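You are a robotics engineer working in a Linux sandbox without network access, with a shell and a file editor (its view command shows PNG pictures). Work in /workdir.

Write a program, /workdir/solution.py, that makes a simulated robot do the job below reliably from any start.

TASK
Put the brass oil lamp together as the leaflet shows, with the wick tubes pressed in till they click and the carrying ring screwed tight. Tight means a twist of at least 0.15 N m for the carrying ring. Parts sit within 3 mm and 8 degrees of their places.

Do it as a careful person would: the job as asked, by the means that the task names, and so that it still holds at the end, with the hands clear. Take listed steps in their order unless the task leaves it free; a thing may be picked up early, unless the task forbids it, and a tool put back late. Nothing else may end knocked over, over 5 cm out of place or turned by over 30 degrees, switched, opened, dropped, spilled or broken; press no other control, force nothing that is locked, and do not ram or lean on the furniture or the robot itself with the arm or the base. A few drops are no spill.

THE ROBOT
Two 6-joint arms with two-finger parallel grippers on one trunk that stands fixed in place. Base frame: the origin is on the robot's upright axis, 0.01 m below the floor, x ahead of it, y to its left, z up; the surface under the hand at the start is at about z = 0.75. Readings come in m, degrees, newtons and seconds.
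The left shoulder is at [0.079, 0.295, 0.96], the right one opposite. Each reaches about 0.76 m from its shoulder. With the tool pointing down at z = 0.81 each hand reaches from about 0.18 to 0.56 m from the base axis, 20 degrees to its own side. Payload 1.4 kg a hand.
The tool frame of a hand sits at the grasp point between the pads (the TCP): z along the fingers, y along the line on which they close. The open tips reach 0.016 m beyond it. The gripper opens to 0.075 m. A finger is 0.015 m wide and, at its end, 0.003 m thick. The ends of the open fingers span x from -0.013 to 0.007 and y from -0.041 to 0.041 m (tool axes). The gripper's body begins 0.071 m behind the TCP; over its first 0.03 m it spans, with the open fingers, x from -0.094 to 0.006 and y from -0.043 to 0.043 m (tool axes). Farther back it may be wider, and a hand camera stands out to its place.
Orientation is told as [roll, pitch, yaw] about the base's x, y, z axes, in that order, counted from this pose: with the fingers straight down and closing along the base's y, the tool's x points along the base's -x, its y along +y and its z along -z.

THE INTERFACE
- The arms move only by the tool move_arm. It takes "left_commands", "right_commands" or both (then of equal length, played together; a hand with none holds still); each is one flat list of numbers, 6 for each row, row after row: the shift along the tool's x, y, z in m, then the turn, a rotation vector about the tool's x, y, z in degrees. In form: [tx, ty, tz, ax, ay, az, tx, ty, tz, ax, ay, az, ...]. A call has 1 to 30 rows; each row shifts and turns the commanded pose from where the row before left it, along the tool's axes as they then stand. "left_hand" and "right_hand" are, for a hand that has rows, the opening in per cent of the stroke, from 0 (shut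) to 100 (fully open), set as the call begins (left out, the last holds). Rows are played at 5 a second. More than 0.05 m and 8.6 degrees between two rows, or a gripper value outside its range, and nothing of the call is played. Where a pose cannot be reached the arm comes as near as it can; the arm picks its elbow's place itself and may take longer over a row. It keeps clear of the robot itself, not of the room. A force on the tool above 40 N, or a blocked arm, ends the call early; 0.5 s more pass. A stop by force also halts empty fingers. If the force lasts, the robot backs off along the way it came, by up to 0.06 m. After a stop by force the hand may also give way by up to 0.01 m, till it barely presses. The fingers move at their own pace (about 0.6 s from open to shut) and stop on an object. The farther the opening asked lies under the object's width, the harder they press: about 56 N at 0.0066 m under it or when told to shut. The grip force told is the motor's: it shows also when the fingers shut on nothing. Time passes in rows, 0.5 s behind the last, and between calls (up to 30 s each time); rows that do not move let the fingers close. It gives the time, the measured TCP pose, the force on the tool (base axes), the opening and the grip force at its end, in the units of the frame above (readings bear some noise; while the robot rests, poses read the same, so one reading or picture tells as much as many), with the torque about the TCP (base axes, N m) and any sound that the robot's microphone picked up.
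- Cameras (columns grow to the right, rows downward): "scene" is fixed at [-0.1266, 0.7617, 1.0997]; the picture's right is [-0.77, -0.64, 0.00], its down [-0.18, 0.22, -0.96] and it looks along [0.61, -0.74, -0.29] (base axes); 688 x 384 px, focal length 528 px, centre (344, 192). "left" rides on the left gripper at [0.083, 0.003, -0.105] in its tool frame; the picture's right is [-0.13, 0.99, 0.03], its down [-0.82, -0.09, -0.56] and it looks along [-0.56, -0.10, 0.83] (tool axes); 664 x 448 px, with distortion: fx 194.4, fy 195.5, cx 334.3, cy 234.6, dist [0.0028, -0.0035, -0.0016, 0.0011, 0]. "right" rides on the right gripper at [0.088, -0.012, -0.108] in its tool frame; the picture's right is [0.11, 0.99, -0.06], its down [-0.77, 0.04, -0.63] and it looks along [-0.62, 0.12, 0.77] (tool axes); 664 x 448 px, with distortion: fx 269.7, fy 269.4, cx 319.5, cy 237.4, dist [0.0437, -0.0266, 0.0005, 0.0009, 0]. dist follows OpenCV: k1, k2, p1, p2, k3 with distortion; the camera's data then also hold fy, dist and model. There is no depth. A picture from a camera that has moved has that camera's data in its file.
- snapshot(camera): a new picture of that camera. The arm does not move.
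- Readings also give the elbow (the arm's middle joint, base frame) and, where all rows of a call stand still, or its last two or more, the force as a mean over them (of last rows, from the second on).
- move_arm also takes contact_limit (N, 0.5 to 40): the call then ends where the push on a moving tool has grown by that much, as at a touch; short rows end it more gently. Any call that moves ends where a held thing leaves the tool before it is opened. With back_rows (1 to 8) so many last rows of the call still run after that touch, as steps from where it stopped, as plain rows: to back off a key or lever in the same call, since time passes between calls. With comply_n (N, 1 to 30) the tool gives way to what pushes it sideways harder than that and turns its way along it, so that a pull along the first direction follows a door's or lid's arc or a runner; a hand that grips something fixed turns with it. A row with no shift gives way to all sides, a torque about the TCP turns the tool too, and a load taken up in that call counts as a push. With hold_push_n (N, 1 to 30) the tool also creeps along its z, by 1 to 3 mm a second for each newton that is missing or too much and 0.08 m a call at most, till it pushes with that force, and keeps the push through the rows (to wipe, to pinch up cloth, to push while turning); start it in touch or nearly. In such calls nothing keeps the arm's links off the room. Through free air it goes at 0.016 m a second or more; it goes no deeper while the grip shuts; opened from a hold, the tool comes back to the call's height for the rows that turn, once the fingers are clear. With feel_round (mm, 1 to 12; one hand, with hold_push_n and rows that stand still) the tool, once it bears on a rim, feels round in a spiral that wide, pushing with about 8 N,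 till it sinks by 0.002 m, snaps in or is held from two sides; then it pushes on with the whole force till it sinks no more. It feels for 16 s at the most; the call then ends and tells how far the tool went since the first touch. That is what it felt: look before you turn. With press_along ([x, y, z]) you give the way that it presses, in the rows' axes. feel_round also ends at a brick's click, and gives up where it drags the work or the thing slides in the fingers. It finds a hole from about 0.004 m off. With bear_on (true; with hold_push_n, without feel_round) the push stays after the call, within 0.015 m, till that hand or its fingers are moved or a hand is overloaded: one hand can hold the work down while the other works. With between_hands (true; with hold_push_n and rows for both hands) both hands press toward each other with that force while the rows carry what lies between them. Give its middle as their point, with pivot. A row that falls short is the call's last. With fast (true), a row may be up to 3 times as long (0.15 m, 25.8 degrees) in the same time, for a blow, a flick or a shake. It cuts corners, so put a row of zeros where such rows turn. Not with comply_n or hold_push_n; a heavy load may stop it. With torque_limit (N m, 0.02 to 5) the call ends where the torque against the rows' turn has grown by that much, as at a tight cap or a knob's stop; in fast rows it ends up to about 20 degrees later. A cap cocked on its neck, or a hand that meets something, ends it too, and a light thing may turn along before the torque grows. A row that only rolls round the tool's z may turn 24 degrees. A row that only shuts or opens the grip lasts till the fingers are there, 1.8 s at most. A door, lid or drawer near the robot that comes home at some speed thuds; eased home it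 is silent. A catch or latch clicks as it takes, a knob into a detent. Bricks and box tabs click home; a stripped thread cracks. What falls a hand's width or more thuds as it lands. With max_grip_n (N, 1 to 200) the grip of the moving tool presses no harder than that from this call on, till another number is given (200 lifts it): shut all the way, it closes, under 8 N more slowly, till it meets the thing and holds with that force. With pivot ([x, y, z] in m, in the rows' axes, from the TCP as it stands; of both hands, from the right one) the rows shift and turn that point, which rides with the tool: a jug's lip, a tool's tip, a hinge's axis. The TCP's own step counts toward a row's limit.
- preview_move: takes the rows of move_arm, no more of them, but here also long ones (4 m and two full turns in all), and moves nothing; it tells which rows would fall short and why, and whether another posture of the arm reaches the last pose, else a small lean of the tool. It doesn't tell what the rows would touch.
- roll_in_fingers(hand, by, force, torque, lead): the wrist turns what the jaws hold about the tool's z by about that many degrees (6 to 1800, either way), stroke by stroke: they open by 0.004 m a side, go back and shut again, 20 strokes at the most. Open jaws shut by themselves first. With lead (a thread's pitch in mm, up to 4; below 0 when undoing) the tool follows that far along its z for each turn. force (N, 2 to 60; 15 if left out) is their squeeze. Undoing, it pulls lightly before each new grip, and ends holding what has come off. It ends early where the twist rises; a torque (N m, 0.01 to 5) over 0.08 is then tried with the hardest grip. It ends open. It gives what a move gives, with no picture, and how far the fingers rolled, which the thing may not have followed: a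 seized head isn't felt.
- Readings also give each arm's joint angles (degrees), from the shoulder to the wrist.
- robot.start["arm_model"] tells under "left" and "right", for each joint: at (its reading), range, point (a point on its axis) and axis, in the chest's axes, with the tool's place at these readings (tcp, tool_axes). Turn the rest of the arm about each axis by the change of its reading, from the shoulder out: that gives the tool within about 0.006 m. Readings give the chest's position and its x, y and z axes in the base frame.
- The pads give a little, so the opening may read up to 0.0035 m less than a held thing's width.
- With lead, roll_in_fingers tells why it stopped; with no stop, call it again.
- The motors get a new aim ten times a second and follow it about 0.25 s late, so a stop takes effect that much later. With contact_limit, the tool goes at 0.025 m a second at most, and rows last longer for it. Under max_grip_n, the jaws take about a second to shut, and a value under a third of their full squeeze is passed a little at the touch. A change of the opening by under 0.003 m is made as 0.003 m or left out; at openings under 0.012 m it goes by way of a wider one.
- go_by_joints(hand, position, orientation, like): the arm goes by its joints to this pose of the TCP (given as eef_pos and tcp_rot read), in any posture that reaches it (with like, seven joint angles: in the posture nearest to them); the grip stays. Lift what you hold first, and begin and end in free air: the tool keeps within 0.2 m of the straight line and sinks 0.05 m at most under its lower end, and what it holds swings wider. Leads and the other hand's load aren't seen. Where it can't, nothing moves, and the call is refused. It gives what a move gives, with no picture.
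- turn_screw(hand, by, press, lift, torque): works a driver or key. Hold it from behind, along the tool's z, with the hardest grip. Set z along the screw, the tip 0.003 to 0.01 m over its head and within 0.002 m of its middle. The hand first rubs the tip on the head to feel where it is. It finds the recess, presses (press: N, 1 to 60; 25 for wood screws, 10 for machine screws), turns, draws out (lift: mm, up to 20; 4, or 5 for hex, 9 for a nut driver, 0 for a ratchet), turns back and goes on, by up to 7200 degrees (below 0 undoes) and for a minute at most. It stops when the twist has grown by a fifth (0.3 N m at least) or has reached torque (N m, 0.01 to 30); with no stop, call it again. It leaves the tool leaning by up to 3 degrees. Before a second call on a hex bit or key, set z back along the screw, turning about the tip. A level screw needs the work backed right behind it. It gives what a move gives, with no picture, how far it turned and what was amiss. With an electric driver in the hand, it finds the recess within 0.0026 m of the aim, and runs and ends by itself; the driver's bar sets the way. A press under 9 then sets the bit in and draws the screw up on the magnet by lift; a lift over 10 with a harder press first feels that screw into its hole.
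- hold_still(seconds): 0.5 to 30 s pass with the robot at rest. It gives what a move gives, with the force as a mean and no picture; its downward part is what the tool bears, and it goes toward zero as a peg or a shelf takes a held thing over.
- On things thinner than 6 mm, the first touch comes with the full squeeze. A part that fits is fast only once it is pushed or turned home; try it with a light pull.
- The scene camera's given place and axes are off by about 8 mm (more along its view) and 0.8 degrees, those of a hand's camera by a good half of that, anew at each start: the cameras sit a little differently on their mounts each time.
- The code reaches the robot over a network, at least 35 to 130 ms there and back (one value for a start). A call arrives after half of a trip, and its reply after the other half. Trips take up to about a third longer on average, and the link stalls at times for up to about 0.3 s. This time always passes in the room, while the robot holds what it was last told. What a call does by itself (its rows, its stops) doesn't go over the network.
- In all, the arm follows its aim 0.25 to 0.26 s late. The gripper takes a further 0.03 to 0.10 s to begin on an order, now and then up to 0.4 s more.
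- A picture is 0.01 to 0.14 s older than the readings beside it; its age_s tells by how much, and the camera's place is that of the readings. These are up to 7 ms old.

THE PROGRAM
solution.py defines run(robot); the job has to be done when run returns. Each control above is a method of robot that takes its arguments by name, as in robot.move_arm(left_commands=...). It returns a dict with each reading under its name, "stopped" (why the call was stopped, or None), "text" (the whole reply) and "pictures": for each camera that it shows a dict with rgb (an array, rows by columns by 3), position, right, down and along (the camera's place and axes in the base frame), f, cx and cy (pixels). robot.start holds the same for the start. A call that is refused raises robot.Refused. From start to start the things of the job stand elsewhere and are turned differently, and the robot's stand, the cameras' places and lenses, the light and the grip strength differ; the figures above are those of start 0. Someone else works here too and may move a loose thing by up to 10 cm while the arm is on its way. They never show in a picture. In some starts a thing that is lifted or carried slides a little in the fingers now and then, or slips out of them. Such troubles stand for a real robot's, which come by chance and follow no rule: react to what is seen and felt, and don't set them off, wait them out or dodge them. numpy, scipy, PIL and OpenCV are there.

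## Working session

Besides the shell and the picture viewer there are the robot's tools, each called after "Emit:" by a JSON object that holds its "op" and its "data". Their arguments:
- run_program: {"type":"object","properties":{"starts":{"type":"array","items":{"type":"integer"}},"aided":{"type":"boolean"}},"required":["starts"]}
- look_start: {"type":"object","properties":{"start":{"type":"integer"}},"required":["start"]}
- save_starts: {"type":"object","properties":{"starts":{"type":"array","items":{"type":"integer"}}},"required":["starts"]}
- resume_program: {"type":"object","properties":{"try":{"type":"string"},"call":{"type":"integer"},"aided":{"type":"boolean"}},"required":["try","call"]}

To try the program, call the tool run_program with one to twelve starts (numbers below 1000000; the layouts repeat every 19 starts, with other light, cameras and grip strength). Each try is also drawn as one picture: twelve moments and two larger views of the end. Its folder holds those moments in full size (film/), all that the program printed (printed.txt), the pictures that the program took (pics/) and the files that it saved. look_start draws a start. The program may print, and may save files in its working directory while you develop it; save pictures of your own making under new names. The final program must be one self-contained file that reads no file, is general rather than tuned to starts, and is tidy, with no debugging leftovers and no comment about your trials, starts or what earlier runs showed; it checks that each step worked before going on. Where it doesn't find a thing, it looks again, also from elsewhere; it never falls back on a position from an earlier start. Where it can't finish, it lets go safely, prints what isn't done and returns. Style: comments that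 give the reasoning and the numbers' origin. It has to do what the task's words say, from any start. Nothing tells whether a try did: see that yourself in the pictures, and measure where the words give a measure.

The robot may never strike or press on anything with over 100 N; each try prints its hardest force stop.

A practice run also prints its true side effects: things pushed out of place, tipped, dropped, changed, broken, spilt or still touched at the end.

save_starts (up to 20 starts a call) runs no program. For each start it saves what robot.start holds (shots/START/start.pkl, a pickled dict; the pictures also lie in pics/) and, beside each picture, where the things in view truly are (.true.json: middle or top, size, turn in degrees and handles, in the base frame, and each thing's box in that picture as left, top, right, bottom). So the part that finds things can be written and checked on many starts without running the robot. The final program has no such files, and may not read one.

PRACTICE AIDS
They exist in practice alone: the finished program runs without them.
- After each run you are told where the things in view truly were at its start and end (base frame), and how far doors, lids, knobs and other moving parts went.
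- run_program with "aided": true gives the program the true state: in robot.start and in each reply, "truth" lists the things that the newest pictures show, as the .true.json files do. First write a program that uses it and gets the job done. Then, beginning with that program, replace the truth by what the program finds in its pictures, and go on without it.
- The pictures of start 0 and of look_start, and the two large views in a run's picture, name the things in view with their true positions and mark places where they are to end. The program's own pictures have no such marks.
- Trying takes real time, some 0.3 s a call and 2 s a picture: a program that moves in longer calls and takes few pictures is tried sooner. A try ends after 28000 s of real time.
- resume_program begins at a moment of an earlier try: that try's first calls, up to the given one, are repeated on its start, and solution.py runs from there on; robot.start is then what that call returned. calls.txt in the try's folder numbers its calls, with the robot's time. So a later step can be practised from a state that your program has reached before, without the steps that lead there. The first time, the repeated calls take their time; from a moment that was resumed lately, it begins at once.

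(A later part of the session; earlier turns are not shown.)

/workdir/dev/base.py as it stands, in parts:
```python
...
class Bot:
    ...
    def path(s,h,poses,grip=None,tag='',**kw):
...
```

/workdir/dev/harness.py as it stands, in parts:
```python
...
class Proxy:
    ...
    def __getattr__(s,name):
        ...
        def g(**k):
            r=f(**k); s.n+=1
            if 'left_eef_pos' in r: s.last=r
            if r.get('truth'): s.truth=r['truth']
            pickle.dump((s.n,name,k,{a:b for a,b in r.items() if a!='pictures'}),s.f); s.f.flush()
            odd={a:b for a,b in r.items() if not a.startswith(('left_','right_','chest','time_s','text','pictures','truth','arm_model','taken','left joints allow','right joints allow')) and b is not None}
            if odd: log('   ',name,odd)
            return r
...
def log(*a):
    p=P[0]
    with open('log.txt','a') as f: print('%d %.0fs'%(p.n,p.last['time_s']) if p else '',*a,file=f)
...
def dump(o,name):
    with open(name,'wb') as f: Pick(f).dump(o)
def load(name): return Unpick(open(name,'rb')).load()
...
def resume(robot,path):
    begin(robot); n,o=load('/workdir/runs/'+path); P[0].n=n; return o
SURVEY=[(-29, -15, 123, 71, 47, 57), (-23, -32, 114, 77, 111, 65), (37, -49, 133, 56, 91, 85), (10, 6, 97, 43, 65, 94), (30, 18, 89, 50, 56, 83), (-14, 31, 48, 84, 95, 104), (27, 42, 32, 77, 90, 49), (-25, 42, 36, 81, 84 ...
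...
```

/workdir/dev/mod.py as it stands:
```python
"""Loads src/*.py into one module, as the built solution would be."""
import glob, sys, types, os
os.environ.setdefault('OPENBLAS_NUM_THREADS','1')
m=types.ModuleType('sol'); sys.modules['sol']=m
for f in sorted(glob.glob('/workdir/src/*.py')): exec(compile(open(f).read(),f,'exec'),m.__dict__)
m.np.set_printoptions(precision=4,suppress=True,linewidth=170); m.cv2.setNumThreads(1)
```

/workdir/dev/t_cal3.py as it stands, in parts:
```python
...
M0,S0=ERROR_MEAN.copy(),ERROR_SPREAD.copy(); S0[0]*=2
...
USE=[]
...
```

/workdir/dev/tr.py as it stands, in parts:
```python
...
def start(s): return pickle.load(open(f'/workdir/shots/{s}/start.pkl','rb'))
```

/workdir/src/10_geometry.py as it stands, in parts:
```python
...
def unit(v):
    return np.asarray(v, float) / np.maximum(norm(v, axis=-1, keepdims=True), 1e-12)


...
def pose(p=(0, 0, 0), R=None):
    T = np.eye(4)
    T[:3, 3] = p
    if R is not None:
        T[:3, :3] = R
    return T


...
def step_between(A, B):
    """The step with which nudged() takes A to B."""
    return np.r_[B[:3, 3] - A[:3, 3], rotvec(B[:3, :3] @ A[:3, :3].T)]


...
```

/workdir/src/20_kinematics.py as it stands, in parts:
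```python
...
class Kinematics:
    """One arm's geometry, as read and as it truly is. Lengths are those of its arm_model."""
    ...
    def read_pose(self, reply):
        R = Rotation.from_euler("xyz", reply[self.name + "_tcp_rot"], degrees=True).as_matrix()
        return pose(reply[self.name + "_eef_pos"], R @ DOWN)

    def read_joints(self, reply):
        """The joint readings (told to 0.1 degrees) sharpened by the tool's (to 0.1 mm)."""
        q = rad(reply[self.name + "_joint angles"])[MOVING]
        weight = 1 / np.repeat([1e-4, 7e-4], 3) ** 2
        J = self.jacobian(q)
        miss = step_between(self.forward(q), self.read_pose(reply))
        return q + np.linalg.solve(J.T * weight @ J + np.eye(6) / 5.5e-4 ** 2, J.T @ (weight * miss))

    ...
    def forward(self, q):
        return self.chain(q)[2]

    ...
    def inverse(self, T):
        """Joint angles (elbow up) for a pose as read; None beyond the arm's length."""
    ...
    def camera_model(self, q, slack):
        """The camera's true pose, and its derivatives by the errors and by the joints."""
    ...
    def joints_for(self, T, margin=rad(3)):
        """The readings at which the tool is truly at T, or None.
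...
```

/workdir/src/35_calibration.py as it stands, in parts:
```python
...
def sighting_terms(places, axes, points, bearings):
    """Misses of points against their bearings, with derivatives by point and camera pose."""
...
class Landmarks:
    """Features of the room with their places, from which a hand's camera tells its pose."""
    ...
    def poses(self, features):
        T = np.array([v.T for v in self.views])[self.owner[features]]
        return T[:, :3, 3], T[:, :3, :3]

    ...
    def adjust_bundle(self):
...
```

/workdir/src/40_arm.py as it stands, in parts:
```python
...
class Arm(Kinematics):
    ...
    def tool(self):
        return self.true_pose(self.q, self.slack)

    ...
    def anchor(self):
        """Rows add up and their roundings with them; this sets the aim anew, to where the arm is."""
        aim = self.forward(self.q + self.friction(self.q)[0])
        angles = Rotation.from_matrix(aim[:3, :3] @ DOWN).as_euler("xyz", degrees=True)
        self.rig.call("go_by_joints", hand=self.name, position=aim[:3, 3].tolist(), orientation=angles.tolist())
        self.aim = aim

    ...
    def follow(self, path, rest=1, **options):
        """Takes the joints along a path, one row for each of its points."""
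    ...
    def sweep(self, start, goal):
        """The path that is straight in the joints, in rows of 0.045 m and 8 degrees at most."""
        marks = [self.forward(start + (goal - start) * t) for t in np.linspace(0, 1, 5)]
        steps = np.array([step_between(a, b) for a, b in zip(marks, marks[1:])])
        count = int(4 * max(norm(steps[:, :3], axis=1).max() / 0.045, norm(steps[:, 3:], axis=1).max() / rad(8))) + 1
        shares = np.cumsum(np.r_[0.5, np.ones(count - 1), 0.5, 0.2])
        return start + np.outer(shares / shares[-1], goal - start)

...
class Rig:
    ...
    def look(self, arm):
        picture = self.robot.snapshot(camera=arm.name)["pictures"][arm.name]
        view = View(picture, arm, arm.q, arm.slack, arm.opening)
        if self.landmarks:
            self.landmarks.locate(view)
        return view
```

```bash
cd /workdir/dev && python - <<'E'
from harness import *
np.set_printoptions(precision=1)
n,rig=load(f'../runs/011_start14/ck_cal.pkl'); L=rig.landmarks
sol.ERROR_SPREAD[0]*=2
L.adjust_bundle()
R=[];f=open('../runs/011_start14/replies.pkl','rb')
for i in range(68): R.append(pickle.load(f))
R=[R[i-1][3] for i in range(68) if R[i][1]=='snapshot']
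miss=sighting_terms(*L.poses(L.feature),L.points[L.point_of],L.bearings[L.feature])[0]; m=norm(miss,axis=1)/L.blur[L.feature]
for k,v in enumerate(L.views[:22]):
    o=L.owner[L.feature]==k; a=v.arm
    print(k,deg(v.q).round().astype(int),v.slack.astype(int),L.extra[k]*1e3,o.sum(),'%.2f'%np.median(m[o]) if o.any() else '',step_between(a.forward(rad(R[k][a.name+'_joint angles'])[MOVING]),a.read_pose(R[k]))*1e3)
print(set(str(r['chest position'])+str(r['chest axes']) for r in R))
E
```

```text
0 [-29 -15 123  71  47  57] [ 1 -1  1 -1 -1  1] [ 0.7 -0.2 -0.6 -0.3 -1.6  0.6] 209 0.47 [ 0.2  0.1  0.1  0.6 -0.6  0.1]
1 [-23 -32 114  77 111  65] [ 1 -1 -1  1  1  1] [ 0.6  0.5  0.9  1.4  0.3 -0.7] 82 0.74 [-0.1  0.2  0.1  0.9 -0.1  1. ]
2 [ 37 -49 133  56  91  85] [ 1 -1  1 -1 -1  1] [-0.8 -0.7  0.4  0.8 -2.5  3.1] 162 0.60 [ 0.   0.3 -0.5  0.7  1.   1.4]
3 [10  6 97 43 65 94] [-1  1 -1 -1 -1  1] [ 0.2 -0.5  0.4  1.4  2.  -1. ] 192 0.51 [-0.1  0.1  0.1  0.5  0.5 -0. ]
4 [30 18 89 50 56 83] [ 1  1 -1  1 -1 -1] [-1.  -0.6 -0.5 -0.3  1.1  0.7] 75 0.82 [-0.2 -0.3 -0.1 -0.1  0.2 -0.8]
5 [-14  31  49  83  95 104] [-1  1 -1  1  1  1] [ 1.4 -0.3  0.4  1.  -0.6 -0.1] 124 0.56 [ 0.   0.5 -0.2  0.9  0.2  0.8]
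6 [27 42 32 77 90 49] [ 1  1 -1 -1 -1 -1] [-1.8  4.4  0.4 -3.7 -0.  -5.3] 225 0.89 [-0.2 -0.5 -0.1  0.1  0.6 -0.9]
7 [-25  43  38  81  84 -71] [-1  1  1  1 -1 -1] [ 2.6  1.5 -0.  -1.6 -0.3 -0.2] 56 1.29 [-0.3  0.1  0.  -0.7  0.2  1.2]
8 [ 45  49  35  79 131 -74] [ 1  1 -1 -1  1 -1] [-0.6 -2.4 -0.1  1.8  1.3  1.3] 180 0.70 [ 0.2  0.1  0.2 -0.9 -1.  -1. ]
9 [ 41  41  39  83  91 -69] [-1 -1  1  1 -1  1] [-0.3 -0.7 -0.5 -0.4  0.6 -0. ] 53 0.78 [-0.4 -0.2  0.3 -1.2 -0.4 -0.2]
10 [ 67  -8 114  83 127 -50] [ 1 -1  1  1  1  1] [-1.5  0.8  0.9  1.2 -0.1 -0.4] 92 0.90 [-0.2  0.1  0.1 -0.1 -0.6 -0.8]
11 [ 12 -12 124  57 140 -67] [-1 -1  1 -1  1 -1] [-0.1 -0.1 -0.7 -0.5  0.9  0.1] 177 0.49 [-0.3  0.2  0.2  0.9 -0.2  0.5]
12 [ -4  -1 107  56 130 -57] [-1  1 -1 -1 -1  1] [ 0.9 -0.8 -0.6 -0.7 -0.6  0.4] 104 0.48 [-0.1  0.1 -0.2 -0.5  0.4  1.4]
13 [  2   6 101  40 109 -90] [ 1  1 -1 -1 -1 -1] [ 0.8 -1.  -0.7 -0.9 -0.6  0.9] 183 0.54 [ 0.1  0.4  0.2 -0.2  0.3 -0.1]
14 [-41 -36 116  76  60 -69] [-1 -1  1  1 -1  1] [-1.   0.1  0.4  0.8  0.2  0.7] 132 0.53 [ 0.2  0.3  0.2  0.8 -0.3 -0.9]
15 [-29 -15 123  71  47  57] [ 1 -1  1 -1 -1  1] [-1.2 -0.1 -0.  -0.2  0.1  0.1] 113 0.43 [ 0.  -0.2  0.2  1.1 -0.8 -1. ]
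16 [-23 -32 114  77 111  65] [ 1 -1 -1  1  1  1] [0. 0. 0. 0. 0. 0.] 0  [-0.   0.2 -0.1 -0.1 -0.1  1.5]
17 [ 37 -49 133  56  91  85] [ 1 -1  1 -1 -1  1] [ 0.1  0.1  0.   0.1 -0.7  0.3] 260 0.61 [ 0.  -0.1 -0.6 -2.4  1.6 -0.3]
18 [10  6 97 43 65 94] [-1  1 -1 -1 -1  1] [ 1.   0.1  0.1  0.  -0.  -0.1] 145 0.48 [ 0.1  0.3  0.1  0.3 -0.1  0.8]
19 [30 18 89 50 56 83] [ 1  1 -1  1 -1 -1] [-1.1 -0.1 -0.2 -0.1 -0.1  0.4] 317 0.52 [ 0.1 -0.3  0.1  0.2  0.2 -1. ]
20 [-14  31  47  85  95 104] [-1  1 -1  1  1  1] [ 0.1 -0.1 -0.1 -0.1  0.  -0.1] 1 0.21 [-0.1 -0.1 -0.  -0.9  0.2 -0.8]
21 [27 42 31 77 90 49] [ 1  1 -1 -1 -1 -1] [ 0.4 -0.7 -0.2  0.3  0.8 -0.9] 277 0.42 [-0.   0.   0.5  1.7 -1.2 -0. ]
{'[-0.0001, 0.0, 0.9598][[1.0, 0.0, 0.0], [0.0, 1.0, 0.0], [0.0, 0.0, 1.0]]'}
```

```bash
cd /workdir && cat > solution.py <<'E'
import sys; sys.path.insert(0,'/workdir/dev')
from harness import *
def run(robot):
    rig=resume(robot,'011_start14/ck_cal.pkl'); a=rig.arms[0]; rng=np.random.default_rng(2); Q=[]; V=[]; L=rig.landmarks; rig.landmarks=None
    while len(Q)<70:
        az=rng.uniform(-50,25); r=rng.uniform(.18,.5); z=rng.uniform(1.01,1.15)
        p=np.array([.06+r*np.cos(rad(az)),.3+r*np.sin(rad(az)),z])
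        R=rot(Z*rad(az))@rot(-Y*rad(rng.uniform(-15,60)))@rot(X*rad(rng.uniform(-45,45)))@DOWN@rot(Z*rad(rng.uniform(-110,110)))
        q=a.joints_for(pose(p,R),rad(4))
        if q is not None and (R@(-.6,0,.8))@unit(np.array([.8,.2,.85])-p)>.6: Q.append(q)
    while Q:
        q=Q.pop(int(np.argmin([norm((a.q-x)*[2,2,2,1,1,1]) for x in Q]))); a.follow(a.sweep(a.q,q),rest=3); V.append(rig.look(a))
    for k in (5,6,7): a.follow(a.sweep(a.q,rad(SURVEY[k])),rest=3); V.append(rig.look(a))
    dump((L,V),'more.pkl')
E
```

```text
(no output)
```

Emit:
{"op": "resume_program", "data": {"try": "011_start14", "call": 68}}

```text
start 14: the program ran to its end; ended at 325 s after 148 calls; force stops 0; side effects: none; picture: runs/012_start14/film.png
truly, at the start (base frame, m): lamp foot middle [0.466, 0.017, 0.84], turned -89.0 degrees; brass baluster middle [0.597, 0.005, 0.76], turned -157.0 degrees; drip dish middle [0.487, 0.241, 0.748], turned -67.0 degrees; ribbed ball middle [0.437, 0.335, 0.749], turned -149.0 degrees; four-spout oil font middle [0.427, -0.194, 0.756], turned 113.0 degrees; font lid middle [0.317, -0.083, 0.749], turned -123.0 degrees; snuffer cap middle [0.33, 0.478, 0.751], turned -128.0 degrees; snuffer cap middle [0.496, 0.152, 0.751], turned -135.0 degrees; snuffer cap middle [0.522, 0.303, 0.745], turned -9.0 degrees; snuffer cap middle [0.431, 0.165, 0.751], turned 158.0 degrees; shade arm middle [0.709, -0.063, 0.759], turned -145.0 degrees; brass shield middle [0.497, -0.319, 0.78], turned -173.0 degrees; brass shield middle [0.556, -0.313, 0.78], turned -77.0 degrees; wick tube middle [0.502, 0.346, 0.746], turned 131.0 degrees; wick tube middle [0.205, 0.234, 0.746], turned 176.0 degrees; wick tube middle [0.354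, 0.08, 0.746], turned 175.0 degrees
truly, at the end (base frame, m): lamp foot middle [0.466, 0.017, 0.84], turned -89.0 degrees; brass baluster middle [0.597, 0.005, 0.76], turned -157.0 degrees; drip dish middle [0.487, 0.241, 0.748], turned -67.0 degrees; ribbed ball middle [0.437, 0.335, 0.749], turned -149.0 degrees; four-spout oil font middle [0.427, -0.194, 0.756], turned 113.0 degrees; font lid middle [0.317, -0.083, 0.749], turned -123.0 degrees; snuffer cap middle [0.33, 0.478, 0.751], turned -128.0 degrees; snuffer cap middle [0.496, 0.152, 0.751], turned -135.0 degrees; snuffer cap middle [0.522, 0.303, 0.745], turned -9.0 degrees; snuffer cap middle [0.431, 0.165, 0.751], turned 158.0 degrees; shade arm middle [0.709, -0.063, 0.759], turned -145.0 degrees; brass shield middle [0.497, -0.319, 0.78], turned -173.0 degrees; brass shield middle [0.556, -0.313, 0.78], turned -77.0 degrees; wick tube middle [0.502, 0.346, 0.746], turned 131.0 degrees; wick tube middle [0.205, 0.234, 0.746], turned 176.0 degrees; wick tube middle [0.354, 0.08, 0.746], turned 175.0 degrees
```

```bash
cd /workdir/dev && cat > t_cal4.py <<'E'
from t_cal3 import *
np.set_printoptions(precision=1)
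L,V=load('../runs/012_start14/more.pkl'); V=L.views[:15]+V; a=V[0].arm
sol.ERROR_SPREAD=S0; LO=Landmarks.LEFT_OVER; Landmarks.LEFT_OVER=LO*4
L0=Landmarks(V,False); Landmarks.LEFT_OVER=LO; dump(L0,'../tmp/L14.pkl')
print(L0.extra.std(0)*1e3); print(L0.extra[[5,6,7,-3,-2,-1]]*1e3)
Kinematics.camera_model=cm2
for name,use in dict(none={},ecc={'sin':.02,'cos':.02},gain={'gain':.02},h2={'s2':.01,'c2':.01},trans={'t%d'%k:.004 for k in range(5)},rot={'r%d'%k:.01 for k in range(5)},geo={**{'t%d'%k:.004 for k in range(5)},**{'r%d'%k:.01 for k in range(5)}}).items():
        L=copy.deepcopy(L0); USE[:]=use; sol.ERROR_MEAN=np.vstack([M0,np.zeros((len(use),6))]); sol.ERROR_SPREAD=np.vstack([S0]+[np.ones(6)*v for v in use.values()])
        for a in L.arms: a.errors=np.vstack([a.errors,np.zeros((len(use),6))])
        L.adjust_bundle()
        miss=sighting_terms(*L.poses(L.feature),L.points[L.point_of],L.bearings[L.feature])[0]
        c=2*np.log(1+(miss**2).sum(1)/2/L.blur[L.feature]**2).sum(); pr=sum((((a.errors-sol.ERROR_MEAN)/np.maximum(sol.ERROR_SPREAD,1e-9))**2).sum() for a in L.arms)
        print(name,'%.0f %.0f %.0f'%(c,((L.extra/L.LEFT_OVER)**2).sum(),pr),(L.extra.std(0)*1e3).round(2))
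        if name in('geo','ecc'): print(a.errors*1e3)
E
python t_cal4.py
```

```text
[2.9 3.9 1.6 3.8 3.2 3.5]
[[  1.2   2.8  -0.2  -2.4   2.1  -2.7]
 [ -5.9  13.4  -3.8 -11.4  -2.7 -10.5]
 [  6.3  13.6  -1.8  -9.9  -1.9  -1. ]
 [ -0.2  -3.2   2.9  -0.    1.    2. ]
 [  2.1   1.8  -1.    1.   -5.3   2.5]
 [  2.8   7.6  -1.2 -12.2   8.9   4.4]]
none 33096 2241 55 [1.4 1.7 0.5 1.6 1.8 1.9]
ecc 33027 2113 73 [1.5 1.7 0.5 1.5 1.7 1.8]
[[  6.6   3.2   5.8 -91.4  -3.6 -80.5]
 [ -4.8   0.5   2.7   4.6  -5.9 -10.8]
 [  0.    0.3   0.6   0.2  14.2   0. ]
 [  2.9   0.    0.1   0.5   0.8   0.6]
 [  0.    0.    0.    1.2   0.7   0. ]
 [ -0.    0.4  -0.   -0.6   0.8   0. ]
 [ -1.2   4.    4.5  -4.1  -2.7  -0.8]
 [ -2.9  -8.    5.4   6.2  -0.9   0.2]]
gain 33024 2129 84 [1.5 1.7 0.5 1.6 1.8 1.8]
h2 33045 1993 153 [1.4 1.7 0.5 1.4 1.7 1.7]
trans 33727 2223 85 [1.5 1.7 0.5 1.6 1.8 1.9]
rot 32926 2157 80 [1.6 1.8 0.6 1.6 1.6 1.8]
geo 32757 2173 54 [1.6 1.7 0.6 1.6 1.6 1.8]
[[ 16.3  -3.9   2.3 -91.6  -6.  -81.6]
 [ -5.8   0.6   3.2   4.3  -6.  -10.3]
 [  0.    1.3   0.8   3.   12.5   0. ]
 [  2.8   0.1   0.2   0.5   0.9   0.6]
 [  0.    0.    0.    1.2   0.4   0. ]
 [  0.3   1.   -0.1  -0.9   1.2   0. ]
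 [  0.1   0.6  -0.1   0.    0.    0. ]
 [ -0.7   0.6  -2.9   0.    0.    0. ]
 [ -3.1   0.6  -1.6   0.    0.    0. ]
 [ -1.    0.6   0.5   0.    0.    0. ]
 [ -0.8  -0.8   0.5   0.    0.    0. ]
 [  5.4  -0.7  -2.9   0.    0.    0. ]
 [ -0.3   0.4   2.5   0.    0.    0. ]
 [ -2.7  -0.9   1.9   0.    0.    0. ]
 [ -2.5  -0.7  -0.1   0.    0.    0. ]
 [  0.8   0.5  -0.1   0.    0.    0. ]]
```

```bash
cd /workdir/dev && python - <<'E'
from harness import *; import tr
for s in range(20):
    r=tr.start(s); print(s,[(round(p['f']),p.get('model'),p.get('dist'),p['rgb'].shape[1]) for c in('left','right') for p in [r['pictures'][c]]])
L=load('../tmp/L14.pkl'); b=L.bearings[L.feature]; n=b[:,:2]/b[:,2:]; r=norm(n,axis=1)
miss=sighting_terms(*L.poses(L.feature),L.points[L.point_of],b)[0]*178
for lo in np.arange(0,2.4,.2):
    k=(r>lo)&(r<lo+.2); print('%.1f'%lo,k.sum(),np.median((miss*unit(n)).sum(1)[k]).round(2),np.median(norm(miss[k],axis=1)).round(2))
E
```

```text
0 [(194, 'radial', array([ 0.0028, -0.0035, -0.0016,  0.0011,  0.    ]), 664), (270, 'radial', array([ 0.0437, -0.0266,  0.0005,  0.0009,  0.    ]), 664)]
1 [(236, 'radial', array([ 0.0223, -0.0146,  0.001 ,  0.0003,  0.    ]), 664), (239, 'radial', array([ 0.0004, -0.0092, -0.0003,  0.0011,  0.    ]), 664)]
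2 [(220, 'radial', array([ 0.0552, -0.0171, -0.0002,  0.0016,  0.    ]), 664), (289, 'radial', array([ 0.014 , -0.0245,  0.    ,  0.0003,  0.    ]), 664)]
3 [(201, 'radial', array([ 0.029 ,  0.0103, -0.0002, -0.0006,  0.    ]), 664), (186, 'radial', array([ 0.0229,  0.0045, -0.0018,  0.0011,  0.    ]), 664)]
4 [(205, 'radial', array([-0.02  ,  0.0065, -0.0006,  0.0014,  0.    ]), 664), (221, 'radial', array([-0.0131, -0.0003, -0.0002,  0.0004,  0.    ]), 664)]
5 [(284, 'radial', array([-0.016 , -0.0122, -0.0001, -0.0006,  0.    ]), 664), (165, 'radial', array([ 0.0514, -0.0064, -0.0002, -0.0021,  0.    ]), 664)]
6 [(194, 'radial', array([-0.0048,  0.0006, -0.001 ,  0.0002,  0.    ]), 664), (183, 'radial', array([ 0.0163,  0.0032, -0.0013, -0.0006,  0.    ]), 664)]
7 [(242, 'radial', array([ 0.0376, -0.019 , -0.0005, -0.0005,  0.    ]), 664), (207, 'radial', array([-0.0206,  0.0126, -0.0007, -0.0004,  0.    ]), 664)]
8 [(193, 'radial', array([ 0.0195,  0.0008, -0.0011, -0.001 ,  0.    ]), 664), (205, 'radial', array([ 0.0257, -0.0089,  0.0002, -0.0009,  0.    ]), 664)]
9 [(176, 'radial', array([ 0.0306, -0.0012, -0.0003, -0.0006,  0.    ]), 664), (193, 'radial', array([-0.0223,  0.0035, -0.0008,  0.0008,  0.    ]), 664)]
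10 [(208, 'radial', array([ 0.0537, -0.0153, -0.0011, -0.0003,  0.    ]), 664), (196, 'radial', array([ 0.0426, -0.0104, -0.0004,  0.0006,  0.    ]), 664)]
11 [(217, 'radial', array([-0.0033, -0.0034, -0.0007, -0.0014,  0.    ]), 664), (164, 'radial', array([ 0.0034,  0.0046,  0.0001, -0.001 ,  0.    ]), 664)]
12 [(208, 'radial', array([-0.023 ,  0.0053, -0.0008,  0.0009,  0.    ]), 664), (171, 'radial', array([ 0.0049,  0.0053, -0.0005, -0.0011,  0.    ]), 664)]
13 [(234, 'radial', array([ 0.0067, -0.0103, -0.0016, -0.0008,  0.    ]), 664), (236, 'radial', array([ 0.0529, -0.0207,  0.0004, -0.001 ,  0.    ]), 664)]
14 [(178, 'radial', array([ 0.0066,  0.0049, -0.0003, -0.0003,  0.    ]), 664), (306, 'radial', array([ 0.0049, -0.027 ,  0.0002,  0.0011,  0.    ]), 664)]
15 [(256, 'radial', array([ 0.0063, -0.0141, -0.0004, -0.0008,  0.    ]), 664), (186, 'radial', array([-0.0018,  0.0105, -0.0008,  0.0004,  0.    ]), 664)]
16 [(232, 'radial', array([-0.018 , -0.004 , -0.0005,  0.0005,  0.    ]), 664), (173, 'radial', array([ 0.001 ,  0.0068,  0.0009, -0.0004,  0.    ]), 664)]
17 [(279, 'radial', array([-0.0062, -0.0139, -0.0009,  0.0007,  0.    ]), 664), (205, 'radial', array([ 0.0258, -0.0064,  0.0007,  0.0009,  0.    ]), 664)]
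18 [(213, 'radial', array([-0.0221,  0.0021,  0.0012, -0.0009,  0.    ]), 664), (214, 'radial', array([ 0.025 , -0.0074,  0.0003,  0.0012,  0.    ]), 664)]
19 [(216, 'radial', array([ 0.0189,  0.0181, -0.0015,  0.0012,  0.    ]), 664), (200, 'radial', array([0.038 , 0.01  , 0.0017, 0.0006, 0.    ]), 664)]
0.0 2648 0.0 0.2
0.2 3615 0.0 0.21
0.4 4372 0.0 0.22
0.6 5904 0.0 0.25
0.8 5771 -0.0 0.29
1.0 5072 -0.01 0.34
1.2 3659 -0.01 0.39
1.4 1968 0.02 0.42
1.6 1007 -0.01 0.41
1.8 138 -0.03 0.44
2.0 1 -0.17 0.36
2.2 0 nan nan
numpy/_core/fromnumeric.py:3860: RuntimeWarning: Mean of empty slice.
  return _methods._mean(a, axis=axis, dtype=dtype,
numpy/_core/_methods.py:144: RuntimeWarning: invalid value encountered in scalar divide
  ret = ret.dtype.type(ret / rcount)
```

```bash
cd /workdir/dev && python - <<'E'
from harness import *; import tr
np.set_printoptions(precision=1)
L=load('../tmp/L14.pkl'); a=L.arms[0]; n=np.bincount(L.owner[L.feature]); print(a.errors*1e3)
D=np.array([step_between(a.camera_model(v.q,v.slack)[0],v.T) for v in L.views])*1e3
for k in list(range(0,15))+list(range(15,88,2)):
    v=L.views[k]; print(k,deg(v.q).round().astype(int),''.join('-0+'[int(round(x))+1] for x in v.slack),(L.extra[k]*1e3).round().astype(int),n[k],D[k])
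print(np.corrcoef(L.extra.T).round(2))
E
```

```text
[[  0.2  -6.1  12.  -99.4  -5.2 -69.1]
 [ -4.3   1.9   3.    4.6  -5.4  -0.4]
 [  0.    1.3   0.6   4.8  13.6   0. ]
 [  2.9   0.4   0.5   1.    1.2   1. ]
 [  0.    0.    0.    1.6   0.6   0. ]
 [ -0.   -0.    0.   -0.   -0.    0. ]]
0 [-29 -15 123  71  47  57] +-+--+ [ 1  1 -2  0  0  1] 378 [ 0.4 -0.   0.2 -0.   0.7 -0.1]
1 [-23 -32 114  77 111  65] +--+++ [ 2  0 -1  2  5 -2] 342 [-0.6  0.2 -0.1  4.6  3.1 -1.6]
2 [ 37 -49 133  56  91  85] +-+--+ [-5 -8 -1  2 -9  4] 399 [ -0.8   0.6   2.5 -12.6  -0.9   2.1]
3 [10  6 97 43 65 94] -+---+ [-2 -2  1  1  0 -2] 373 [-0.3  0.7  0.2  0.7 -1.5 -0.1]
4 [30 18 89 50 56 83] ++-+-- [-1 -2  1 -2 -1  1] 208 [ 0.2  0.4  0.7 -2.3 -1.1  1.9]
5 [-14  31  49  83  95 104] -+-+++ [ 1  3  0 -2  2 -3] 255 [ 0.6 -0.3 -1.4  2.8  1.2 -3. ]
6 [27 42 32 77 90 49] ++---- [ -6  13  -4 -11  -3 -10] 472 [ 4.8  1.3 -4.9  2.3 -3.2 -4.3]
7 [-25  43  38  81  84 -71] -+++-- [  6  14  -2 -10  -2  -1] 200 [ 5.3 -1.  -5.5 -2.   1.2 -8. ]
8 [ 45  49  35  79 131 -74] ++--+- [ 0 -4  1  3 -2  3] 221 [-0.7  0.8  0.9 -3.   1.4  1. ]
9 [ 41  41  39  83  91 -69] --++-+ [ 3 -1  0  2 -1  2] 81 [-1.1 -1.1 -0.1 -0.1  2.3 -1.5]
10 [ 67  -8 114  83 127 -50] +-++++ [ 1  1 -1  6 -4  4] 198 [-0.6  0.4 -0.2  1.4  4.8  2.7]
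11 [ 12 -12 124  57 140 -67] --+-+- [ 0  1 -2  3  0  0] 308 [ 0.1  0.   0.2 -0.1  1.6  0.1]
12 [ -4  -1 107  56 130 -57] -+---+ [ 2  0  1 -1 -1  2] 291 [ 0.1 -0.5 -0.4 -0.9 -1.8 -0.8]
13 [  2   6 101  40 109 -90] ++---- [ 1 -2  2 -2 -1  0] 437 [-0.1 -0.5 -0.1 -1.1 -1.7 -1.7]
14 [-41 -36 116  76  60 -69] --++-+ [ 0  0 -2  6  4 -4] 484 [-0.7  0.1  0.8  3.2  3.9 -1.6]
15 [-30  -4  93  81  70 -35] ++-+-- [ 0 -1  0  0  2  0] 387 [-0.2 -0.   0.3  2.4 -0.1  0.3]
17 [-20   0  75  77  61 -24] -----+ [-4 -1  1  0 -3 -5] 560 [-0.2  1.1 -0.1  0.7 -2.6 -1.6]
19 [ -8   2  86  55  72 -49] +++-+- [ 0 -3  3 -2  0  0] 526 [-0.4 -0.   0.3  0.8 -2.7 -0.1]
21 [-16  -6 109  27  81 -46] --++-+ [-1 -1  1 -1  0 -3] 485 [-0.1  0.5  0.2  2.5 -0.2 -1. ]
23 [ -4 -34 114  70 101 -72] +--++- [3 0 0 2 0 3] 433 [-0.1 -0.5 -0.3 -1.9  1.1 -0.3]
25 [-14 -25 116  72  65 -67] -+-+-- [ 1  1  1 -1  0  0] 471 [ 0.1 -0.1 -0.3 -0.1  0.7 -0.7]
27 [-26 -20 124  33  62  -3] +-+-++ [ 0 -1 -1  0  2 -2] 523 [ 0.1  0.5  0.3  3.7 -1.3  0.6]
29 [ -3  -7 111  74  50  32] ++-+++ [ 0  1 -2  0  1 -1] 230 [ 0.4  0.1  0.1  0.9 -1.1 -0.2]
31 [-18  -7 100  73  53  75] -+-+++ [ 0  0 -2  1  3 -1] 337 [-0.1 -0.1 -0.   3.2 -0.1 -0. ]
33 [-31 -11 100  73  27  26] ---+-- [-1 -1  1  2  0 -4] 421 [-0.6  0.  -0.3  2.  -2.1 -1.1]
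35 [-50  -9 100  75  42  -8] -++-+- [-1 -2  0 -2  2 -1] 424 [-0.3  0.4 -0.   4.6 -0.7  1.6]
37 [ 11 -25 118  83  61  47] +-+++- [ 0  0 -1  2 -4  1] 192 [-0.1 -0.2  0.7 -3.3  2.3  0.4]
39 [ 13 -35 101  73  61  -4] ---+-- [-3 -2 -1  0 -6  5] 443 [-0.8 -0.6  0.5 -7.2  1.2  1.5]
41 [ 22 -27 114  70 112  28] +-+--+ [ 2  0  0  1 -1  3] 401 [-0.4 -0.5 -0.  -1.6  0.8 -0.4]
43 [ 30 -11  87  74  97  85] ++---+ [1 0 0 0 3 1] 364 [-0.  -0.1 -0.1  1.5 -1.4  1.1]
45 [ 26   3  83  71 132  74] 0---+- [1 0 0 3 6 3] 373 [-0.1  0.4 -0.4  4.2 -0.3  3.5]
47 [ 49  19  77  57 127  92] -+--++ [1 0 1 1 4 2] 383 [-0.1 -0.  -0.4  1.9 -1.1  2.2]
49 [ 41   8 102  27  86  97] +-+--- [ 1  1 -1  1  3  0] 222 [ 0.2 -0.3 -0.4  2.2 -1.   1.8]
51 [ 25   1  95  38  85 108] --++++ [ 2 -2  1  3  1  1] 367 [-0.9 -0.2  0.   1.1  1.3 -0.1]
53 [ 33 -18 118  41  99  51] ---+-- [ 2  1 -1  2  2  2] 476 [-0.2 -0.3  0.1  1.2  0.6  0.9]
55 [ 30 -31 137  25 101  92] +++-++ [0 1 0 1 0 2] 399 [ 0.  -0.1 -0.1 -0.1  1.9  1.1]
57 [ 61 -27 108  63 143  24] ++-+-- [ 1  2 -1 -4  1 -5] 499 [ 0.6 -0.4  0.2  2.7 -1.5 -2.8]
59 [ 71  -3 118  40 150   9] -+--+- [2 2 0 2 5 1] 460 [-0.4  0.   0.1  4.2 -2.9  0.2]
61 [ 48   7  84  80 124  24] -+-+++ [ 3  1  0  4 -1  5] 558 [-1.2 -0.5 -0.   0.6  2.5  0.8]
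63 [ 36  25  68  78 141 -10] -+--+- [ 1 -2  2  2  2  4] 561 [-1.   0.   0.2  0.9 -1.5  2. ]
65 [11 22 64 57 76 64] -+-+-+ [-1 -5  4  0  0 -1] 456 [-1.   0.7  0.8  0.1 -1.   0.9]
67 [-17  22  62  83  65 -24] --+++- [-2 -4  4  0  0 -2] 446 [-1.   0.5  0.3  0.7 -0.8  0.5]
69 [ 16   5  66  76  85 -37] +--+++ [2 0 0 1 0 2] 405 [-0.5 -0.8 -0.  -0.9  1.2 -0.9]
71 [ 13  -2  96  53 145 -31] --++++ [1 0 0 3 1 3] 437 [-0.3 -0.4 -0.1  0.3  1.3  0.7]
73 [ -5 -21 104  64 114 -82] --+-+- [ 3 -1  0  3  1  1] 350 [-0.3 -0.5  0.1  0.1  1.5 -1.1]
75 [ 28 -15 116  53 134  -3] ++-+++ [2 3 0 1 1 3] 509 [ 0.  -0.6 -0.5  0.7  1.7  1. ]
77 [ 58 -25 135  40 146 -73] +++-+- [-1  6 -1 -2 -2 -3] 554 [ 1.1 -1.  -0.4  3.1  2.8 -0.9]
79 [ 11 -52 139  54 111  -7] --+--+ [ -6 -10  -1   1  -9  -1] 522 [-0.7  0.2  0.2 -7.  -8.4 -1.1]
81 [-12 -31 121  66  87 -21] -+-+-- [1 1 0 0 2 0] 403 [ 0.1  0.   0.1  1.4  1.1 -0.3]
83 [  23   15  123   25   92 -117] -+-+-+ [-3  0 -2  1  1  0] 43 [ 0.4  1.1  0.7  0.8 -1.1  2.9]
85 [31 29 71 57 97 32] -+-+++ [ 0 -3  3  0  1  2] 468 [-0.5  0.2  0.5 -0.3 -0.5  2.4]
87 [  5  54  19  86  90 -88] -+-+-+ [  3   8  -1 -12   9   4] 37 [ 1.9 -1.  -1.9  5.4 -6.2  5. ]
[[ 1.  -0.1  0.1  0.5  0.6  0.7]
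 [-0.1  1.  -0.5 -0.7  0.  -0.5]
 [ 0.1 -0.5  1.   0.1  0.1  0.1]
 [ 0.5 -0.7  0.1  1.   0.2  0.6]
 [ 0.6  0.   0.1  0.2  1.   0.2]
 [ 0.7 -0.5  0.1  0.6  0.2  1. ]]
```

```bash
cd /workdir/dev && cut -c1-250 ../runs/012_start14/log.txt | head -20; python - <<'E'
from harness import *; import tr
np.set_printoptions(precision=1)
def replies(p):
    R=[];f=open(p,'rb')
    try:
        while 1: R.append(pickle.load(f))
    except EOFError: return R
R=replies('../runs/011_start14/replies.pkl')+replies('../runs/012_start14/replies.pkl'); a=Kinematics('left',tr.start(14)); t=0
for n,name,k,r in R:
    if name=='go_by_joints' and k['hand']=='left': aim=a.read_pose({'left_eef_pos':k['position'],'left_tcp_rot':k['orientation']})
    if 'left_commands' in k:
        for row in np.reshape(k['left_commands'],(-1,6)): aim=aim@pose(row[:3],rot(rad(row[3:])))
        qa=a.inverse(aim); q=a.read_joints(r)
        if n<26 or n>120 and n%4==1: print(n,len(k['left_commands'])//6,'%.1f'%(r['time_s']-t-len(k['left_commands'])/30),deg(q).round().astype(int),None if qa is None else ((qa-q)*1e3).round().astype(int))
    t=r.get('time_s',t)
print(R[18][3]['text'])
E
```

```text
197 294s     move_arm {'left hand out of reach, approached as far as the arm can': "row 12 (row 12: the arm would meet the robot's body; short by 0.004 m and 7.0 degrees)"}
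205 309s     move_arm {'left hand out of reach, approached as far as the arm can': 'row 2 (row 2: joint 6 at its end (1 is at the shoulder); short by 0.018 m and 5.0 degrees)'}
207 310s     move_arm {'left hand out of reach, approached as far as the arm can': 'row 1 (row 1: joint 6 at its end (1 is at the shoulder); short by 0.035 m and 7.0 degrees)'}
209 311s     move_arm {'left hand out of reach, approached as far as the arm can': 'row 1 (row 1: joint 6 at its end (1 is at the shoulder); short by 0.035 m and 7.0 degrees)'}
212 320s     move_arm {'left hand out of reach, approached as far as the arm can': "row 14 (row 14: the arm would meet the robot's body; short by 0.015 m and 5.0 degrees)"}
214 322s     move_arm {'left hand out of reach, approached as far as the arm can': 'row 4 (row 4: joint 6 at its end (1 is at the shoulder); short by 0.012 m and 4.0 degrees)'}
215 325s     move_arm {'left hand out of reach, approached as far as the arm can': 'row 10 (row 10: joint 4 at its end (1 is at the shoulder); short by 0.038 m and 5.0 degrees)'}
2 4 0.6 [31 14 81 85 90 30] [  1  21 -22  12   0   2]
3 12 0.7 [-38  -5  97  78  91   0] [ -9 -20  14 -14 -12 -15]
7 12 0.6 [-29 -15 123  71  47  57] [  9 -12  14 -14 -21  20]
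9 12 0.9 [-23 -32 114  77 111  65] [  2  -7 -18  13  16  11]
11 12 0.8 [ 37 -49 133  56  91  85] [  6  -5  16 -18  -7  11]
13 10 0.8 [10  6 97 43 65 94] [ -4  16 -17 -23 -17  22]
15 8 0.9 [30 18 89 50 56 83] [  9  21 -21  14 -19 -17]
17 14 0.7 [-14  31  49  83  95 104] [ -1  25 -29  23  14  19]
19 15 0.9 [27 42 32 77 90 49] [  7  26 -22 -15 -10 -19]
21 15 0.9 [-25  43  38  81  84 -71] [ -5  12 -14  18 -13 -21]
23 15 1.0 [ 45  49  35  79 131 -74] [  3  28 -17   7  21  -6]
25 8 0.8 [ 41  41  39  83  91 -69] [ -8 -43  37   0 -13  11]
121 8 0.8 [ 22 -27 114  70 112  28] [ -3  -9  12 -17 -14   5]
125 10 0.8 [ 30 -11  87  74  97  85] [  6  11 -13 -22 -12  16]
129 9 0.8 [ 26   3  83  71 132  74] [  9 -21 -18 -15  20 -11]
133 9 0.8 [ 49  19  77  57 127  92] [ -4  22 -23  -6  21  16]
137 10 0.8 [ 41   8 102  27  86  97] [  6 -21  12 -15 -12 -16]
141 8 0.8 [ 25   1  95  38  85 108] [ -5 -21  11  19  12  18]
145 8 0.7 [ 33 -18 118  41  99  51] [ -9 -16 -23  17 -10 -20]
149 9 0.8 [ 30 -31 137  25 101  92] [ 10   8  16 -21  17  15]
153 12 0.8 [ 61 -27 108  63 143  24] [  3   8 -21  12 -13 -18]
157 7 0.8 [ 71  -3 118  40 150   9] [ -6  11 -15 -21  25 -17]
161 10 0.8 [ 48   7  84  80 124  24] [-8 15  7 11 15 11]
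165 9 0.8 [ 36  25  68  78 141 -10] [ -7  18 -18 -14  21 -20]
169 13 0.8 [11 22 64 57 76 64] [-10  21 -21  14 -20  15]
173 16 0.8 [-17  22  62  83  65 -24] [ -4 -26 -11  14  12 -13]
177 9 0.8 [ 16   5  66  76  85 -37] [  7  -9 -38  22  11  13]
181 10 0.7 [ 13  -2  96  53 145 -31] [ -9 -13   7  11  21  14]
185 8 0.8 [ -5 -21 104  64 114 -82] [ -5  -9  10 -18  20 -13]
189 9 0.8 [ 28 -15 116  53 134  -3] [  6  11 -19  14  20  17]
193 8 0.8 [ 58 -25 135  40 146 -73] [  4   5  22 -23  20 -21]
197 21 -0.9 [ 11 -52 139  54 111  -7] [-201 -168   19  -55 -209  566]
201 15 0.8 [-12 -31 121  66  87 -21] [-563 -156  122   -4 -617  140]
205 15 -1.8 [  23   15  123   25   92 -117] [-490   80 -891  661 -539  357]
209 23 -3.6 [  23   15  125   25   93 -117] [-300  141 -611  468   29 1699]
time_s: 32.5
left_eef_pos: [0.4953, 0.0395, 1.0574]
left_tcp_rot: [-22.8, -18.2, 25.9]
left_ft_force: [-3.6, 1.8, -2.0]
left_torque: [0.0, 0.04, 0.02]
left_opening: 0.075
left_gripper_force: 0.1
left_joint angles: [27.0, 41.8, 0.0, 32.3, 77.0, 89.8, 49.3]
left_elbow: [0.2349, 0.211, 1.1571]
right_eef_pos: [0.2494, -0.4496, 1.0284]
right_tcp_rot: [-0.3, -9.6, -37.7]
right_ft_force: [2.3, -1.1, 2.0]
right_torque: [-0.01, 0.01, 0.02]
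right_opening: 0.075
right_gripper_force: 0.0
right_joint angles: [-38.1, -4.9, 0.0, 97.3, 78.0, 90.2, -0.4]
right_elbow: [0.0581, -0.2979, 1.223]
left joints allow a turn about the tool's z of: [10.0, -70.0]
chest position: [-0.0001, 0.0, 0.9598]
chest axes: [[1.0, 0.0, 0.0], [0.0, 1.0, 0.0], [0.0, 0.0, 1.0]]
```

```bash
cd /workdir/dev && cat >> harness.py <<'E'
def replies(p):
    R=[];f=open(p,'rb')
    try:
        while 1: R.append(pickle.load(f))
    except EOFError: return R
E
python - <<'E'
from harness import *; import tr
np.set_printoptions(precision=1)
L=load('../tmp/L14.pkl'); a=L.arms[0]; Landmarks.LEFT_OVER=Landmarks.LEFT_OVER*20; L.adjust_bundle(); L.adjust_bundle()
print(a.errors[[1,5]]*1e3)
for k in list(range(0,15))+list(range(15,88,4)):
    v=L.views[k]; d=step_between(a.forward(v.q),v.tool)*1e3; print(k,deg(v.q).round().astype(int),((a.inverse(v.tool)-v.q+v.slack*ERROR_MEAN[3])*1e3).round().astype(int),d[:3],'%.1f %.0f'%(norm(d[:3]),norm(d[3:])),v.tool[:3,3]*100)
E
```

```text
[[-4.4  1.9  2.8  4.7 -4.7  0.2]
 [-0.   0.   0.   0.  -0.   0. ]]
0 [-29 -15 123  71  47  57] [  1  -3  15 -97   0 -66] [ 9.3  7.2 -6.2] 13.3 138 [ 29.6  27.3 102. ]
1 [-23 -32 114  77 111  65] [  2  -6  14 -91  -3 -69] [14.7  6.8  2.8] 16.4 87 [ 23.5  39.9 104.6]
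2 [ 37 -49 133  56  91  85] [-10 -18  14 -90 -19 -65] [ 9.2 -6.8 10.7] 15.7 109 [ 21.1  13.3 104.2]
3 [10  6 97 43 65 94] [ -2  -2  21 -95  -4 -69] [ 8.9 -2.1  2.9] 9.6 123 [ 46.   11.8 106. ]
4 [30 18 89 50 56 83] [  -1   -1   22 -101   -3  -66] [10.7 -3.8 -0.3] 11.3 127 [ 37.1  -2.6 102.2]
5 [-14  31  49  83  95 104] [   1    4   26 -102   -5  -70] [17.6  0.9 -1.6] 17.7 101 [ 53.6  38.9 106. ]
6 [27 42 32 77 90 49] [ -7  26   0 -98 -11 -77] [22.1 -4.6 -4. ] 22.9 99 [ 51.7   3.5 105.3]
7 [-25  43  38  81  84 -71] [  8  28   2 -96  -6 -69] [26.6  6.7 -5.6] 28.0 108 [ 52.5  53.8 101.4]
8 [ 45  49  35  79 131 -74] [   0   -8   40 -104  -15  -65] [ 11.3 -11.   -3.2] 16.1 57 [ 52.    3.6 105. ]
9 [ 41  41  39  83  91 -69] [  4   2  21 -96  -8 -64] [ 14.8 -17.7  -0.5] 23.1 103 [ 46.6  -0.  102.5]
10 [ 67  -8 114  83 127 -50] [  5   1  10 -92 -16 -58] [  5.8 -16.4  -8.6] 19.4 70 [ 25.2  17.  102.1]
11 [ 12 -12 124  57 140 -67] [  2  -2  13 -89 -14 -64] [13.8 -4.5 -2.5] 14.7 56 [ 33.   39.9 103. ]
12 [ -4  -1 107  56 130 -57] [  3  -1  20 -97 -13 -64] [16.1 -0.8 -1.5] 16.2 67 [ 36.5  45.4 103.6]
13 [  2   6 101  40 109 -90] [  2  -2  23 -97 -11 -66] [15.  -1.6  5.2] 15.9 82 [ 49.5  37.9 103. ]
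14 [-41 -36 116  76  60 -69] [  0  -8  14 -88   1 -71] [14.7 13.9  5.7] 21.0 136 [ 24.   39.5 105.6]
15 [-30  -4  93  81  70 -35] [   0   -5   22 -100   -2  -67] [17.5 13.2 -3.4] 22.2 122 [ 30.9  40.7 104.2]
19 [ -8   2  86  55  72 -49] [   0   -6   27 -101   -4  -67] [17.4  4.6  6.9] 19.3 117 [ 47.4  34.1 108.9]
23 [ -4 -34 114  70 101 -72] [  6  -7  17 -91  -7 -61] [18.8  0.1  6.3] 19.9 94 [ 27.7  38.7 107.8]
27 [-26 -20 124  33  62  -3] [  0  -6  18 -94   0 -68] [12.3  9.7  5.7] 16.6 128 [ 37.5  37.2 101.7]
31 [-18  -7 100  73  53  75] [  0  -1  16 -95   2 -69] [11.1  3.7 -1.8] 11.8 136 [ 36.8  26.  108.7]
35 [-50  -9 100  75  42  -8] [  -2   -6   23 -102    3  -68] [ 9.5 14.  -4.9] 17.6 143 [ 30.8  41.4 107.7]
39 [ 13 -35 101  73  61  -4] [ -4 -11  17 -95 -10 -62] [16.6 -2.4  7.4] 18.3 129 [ 23.6  18.3 114.4]
43 [ 30 -11  87  74  97  85] [  0  -4  20 -96  -5 -67] [13.  -6.7  5. ] 15.4 98 [ 33.2  11.6 112.6]
47 [ 49  19  77  57 127  92] [  1   2  20 -94  -7 -64] [  6.4 -12.3   1.1] 13.9 66 [ 42.1  -1.7 103.9]
51 [ 25   1  95  38  85 108] [  1  -5  21 -91  -3 -66] [ 6.  -6.5  7.6] 11.7 107 [ 45.6   5.3 111.9]
55 [ 30 -31 137  25 101  92] [  0  -4  16 -89  -6 -64] [ 7.4 -4.8  9.5] 12.9 91 [ 34.2  12.7 102.4]
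59 [ 71  -3 118  40 150   9] [  4   4  11 -88  -6 -63] [  2.7 -11.8   0. ] 12.1 43 [ 28.9   6.7 101. ]
63 [ 36  25  68  78 141 -10] [  1   0  23 -97 -11 -64] [11.5 -9.6 -5.4] 15.9 53 [ 44.4  18.8 106.4]
67 [-17  22  62  83  65 -24] [  -2   -8   35 -105   -3  -69] [19.2  7.3 -4.3] 21.0 125 [ 45.1  36.2 104.9]
71 [ 13  -2  96  53 145 -31] [  2   0  16 -89 -11 -63] [12.7 -4.   1.1] 13.3 48 [ 40.8  37.2 112.5]
75 [ 28 -15 116  53 134  -3] [  2   1  16 -92 -10 -62] [13.3 -6.4  0.5] 14.8 58 [ 34.7  27.7 103.7]
79 [ 11 -52 139  54 111  -7] [ -7 -22  17 -92 -20 -69] [15.2 -2.2  8.2] 17.4 96 [ 24.7  32.9 100.2]
83 [  23   15  123   25   92 -117] [ -1   1  14 -93  -7 -65] [15.2 -9.6  5.4] 18.8 103 [45.  18.4 85.6]
87 [  5  54  19  86  90 -88] [   6   18   16 -110    5  -60] [26.2 -5.8 -2.2] 26.9 104 [ 62.4  29.4 101.6]
```

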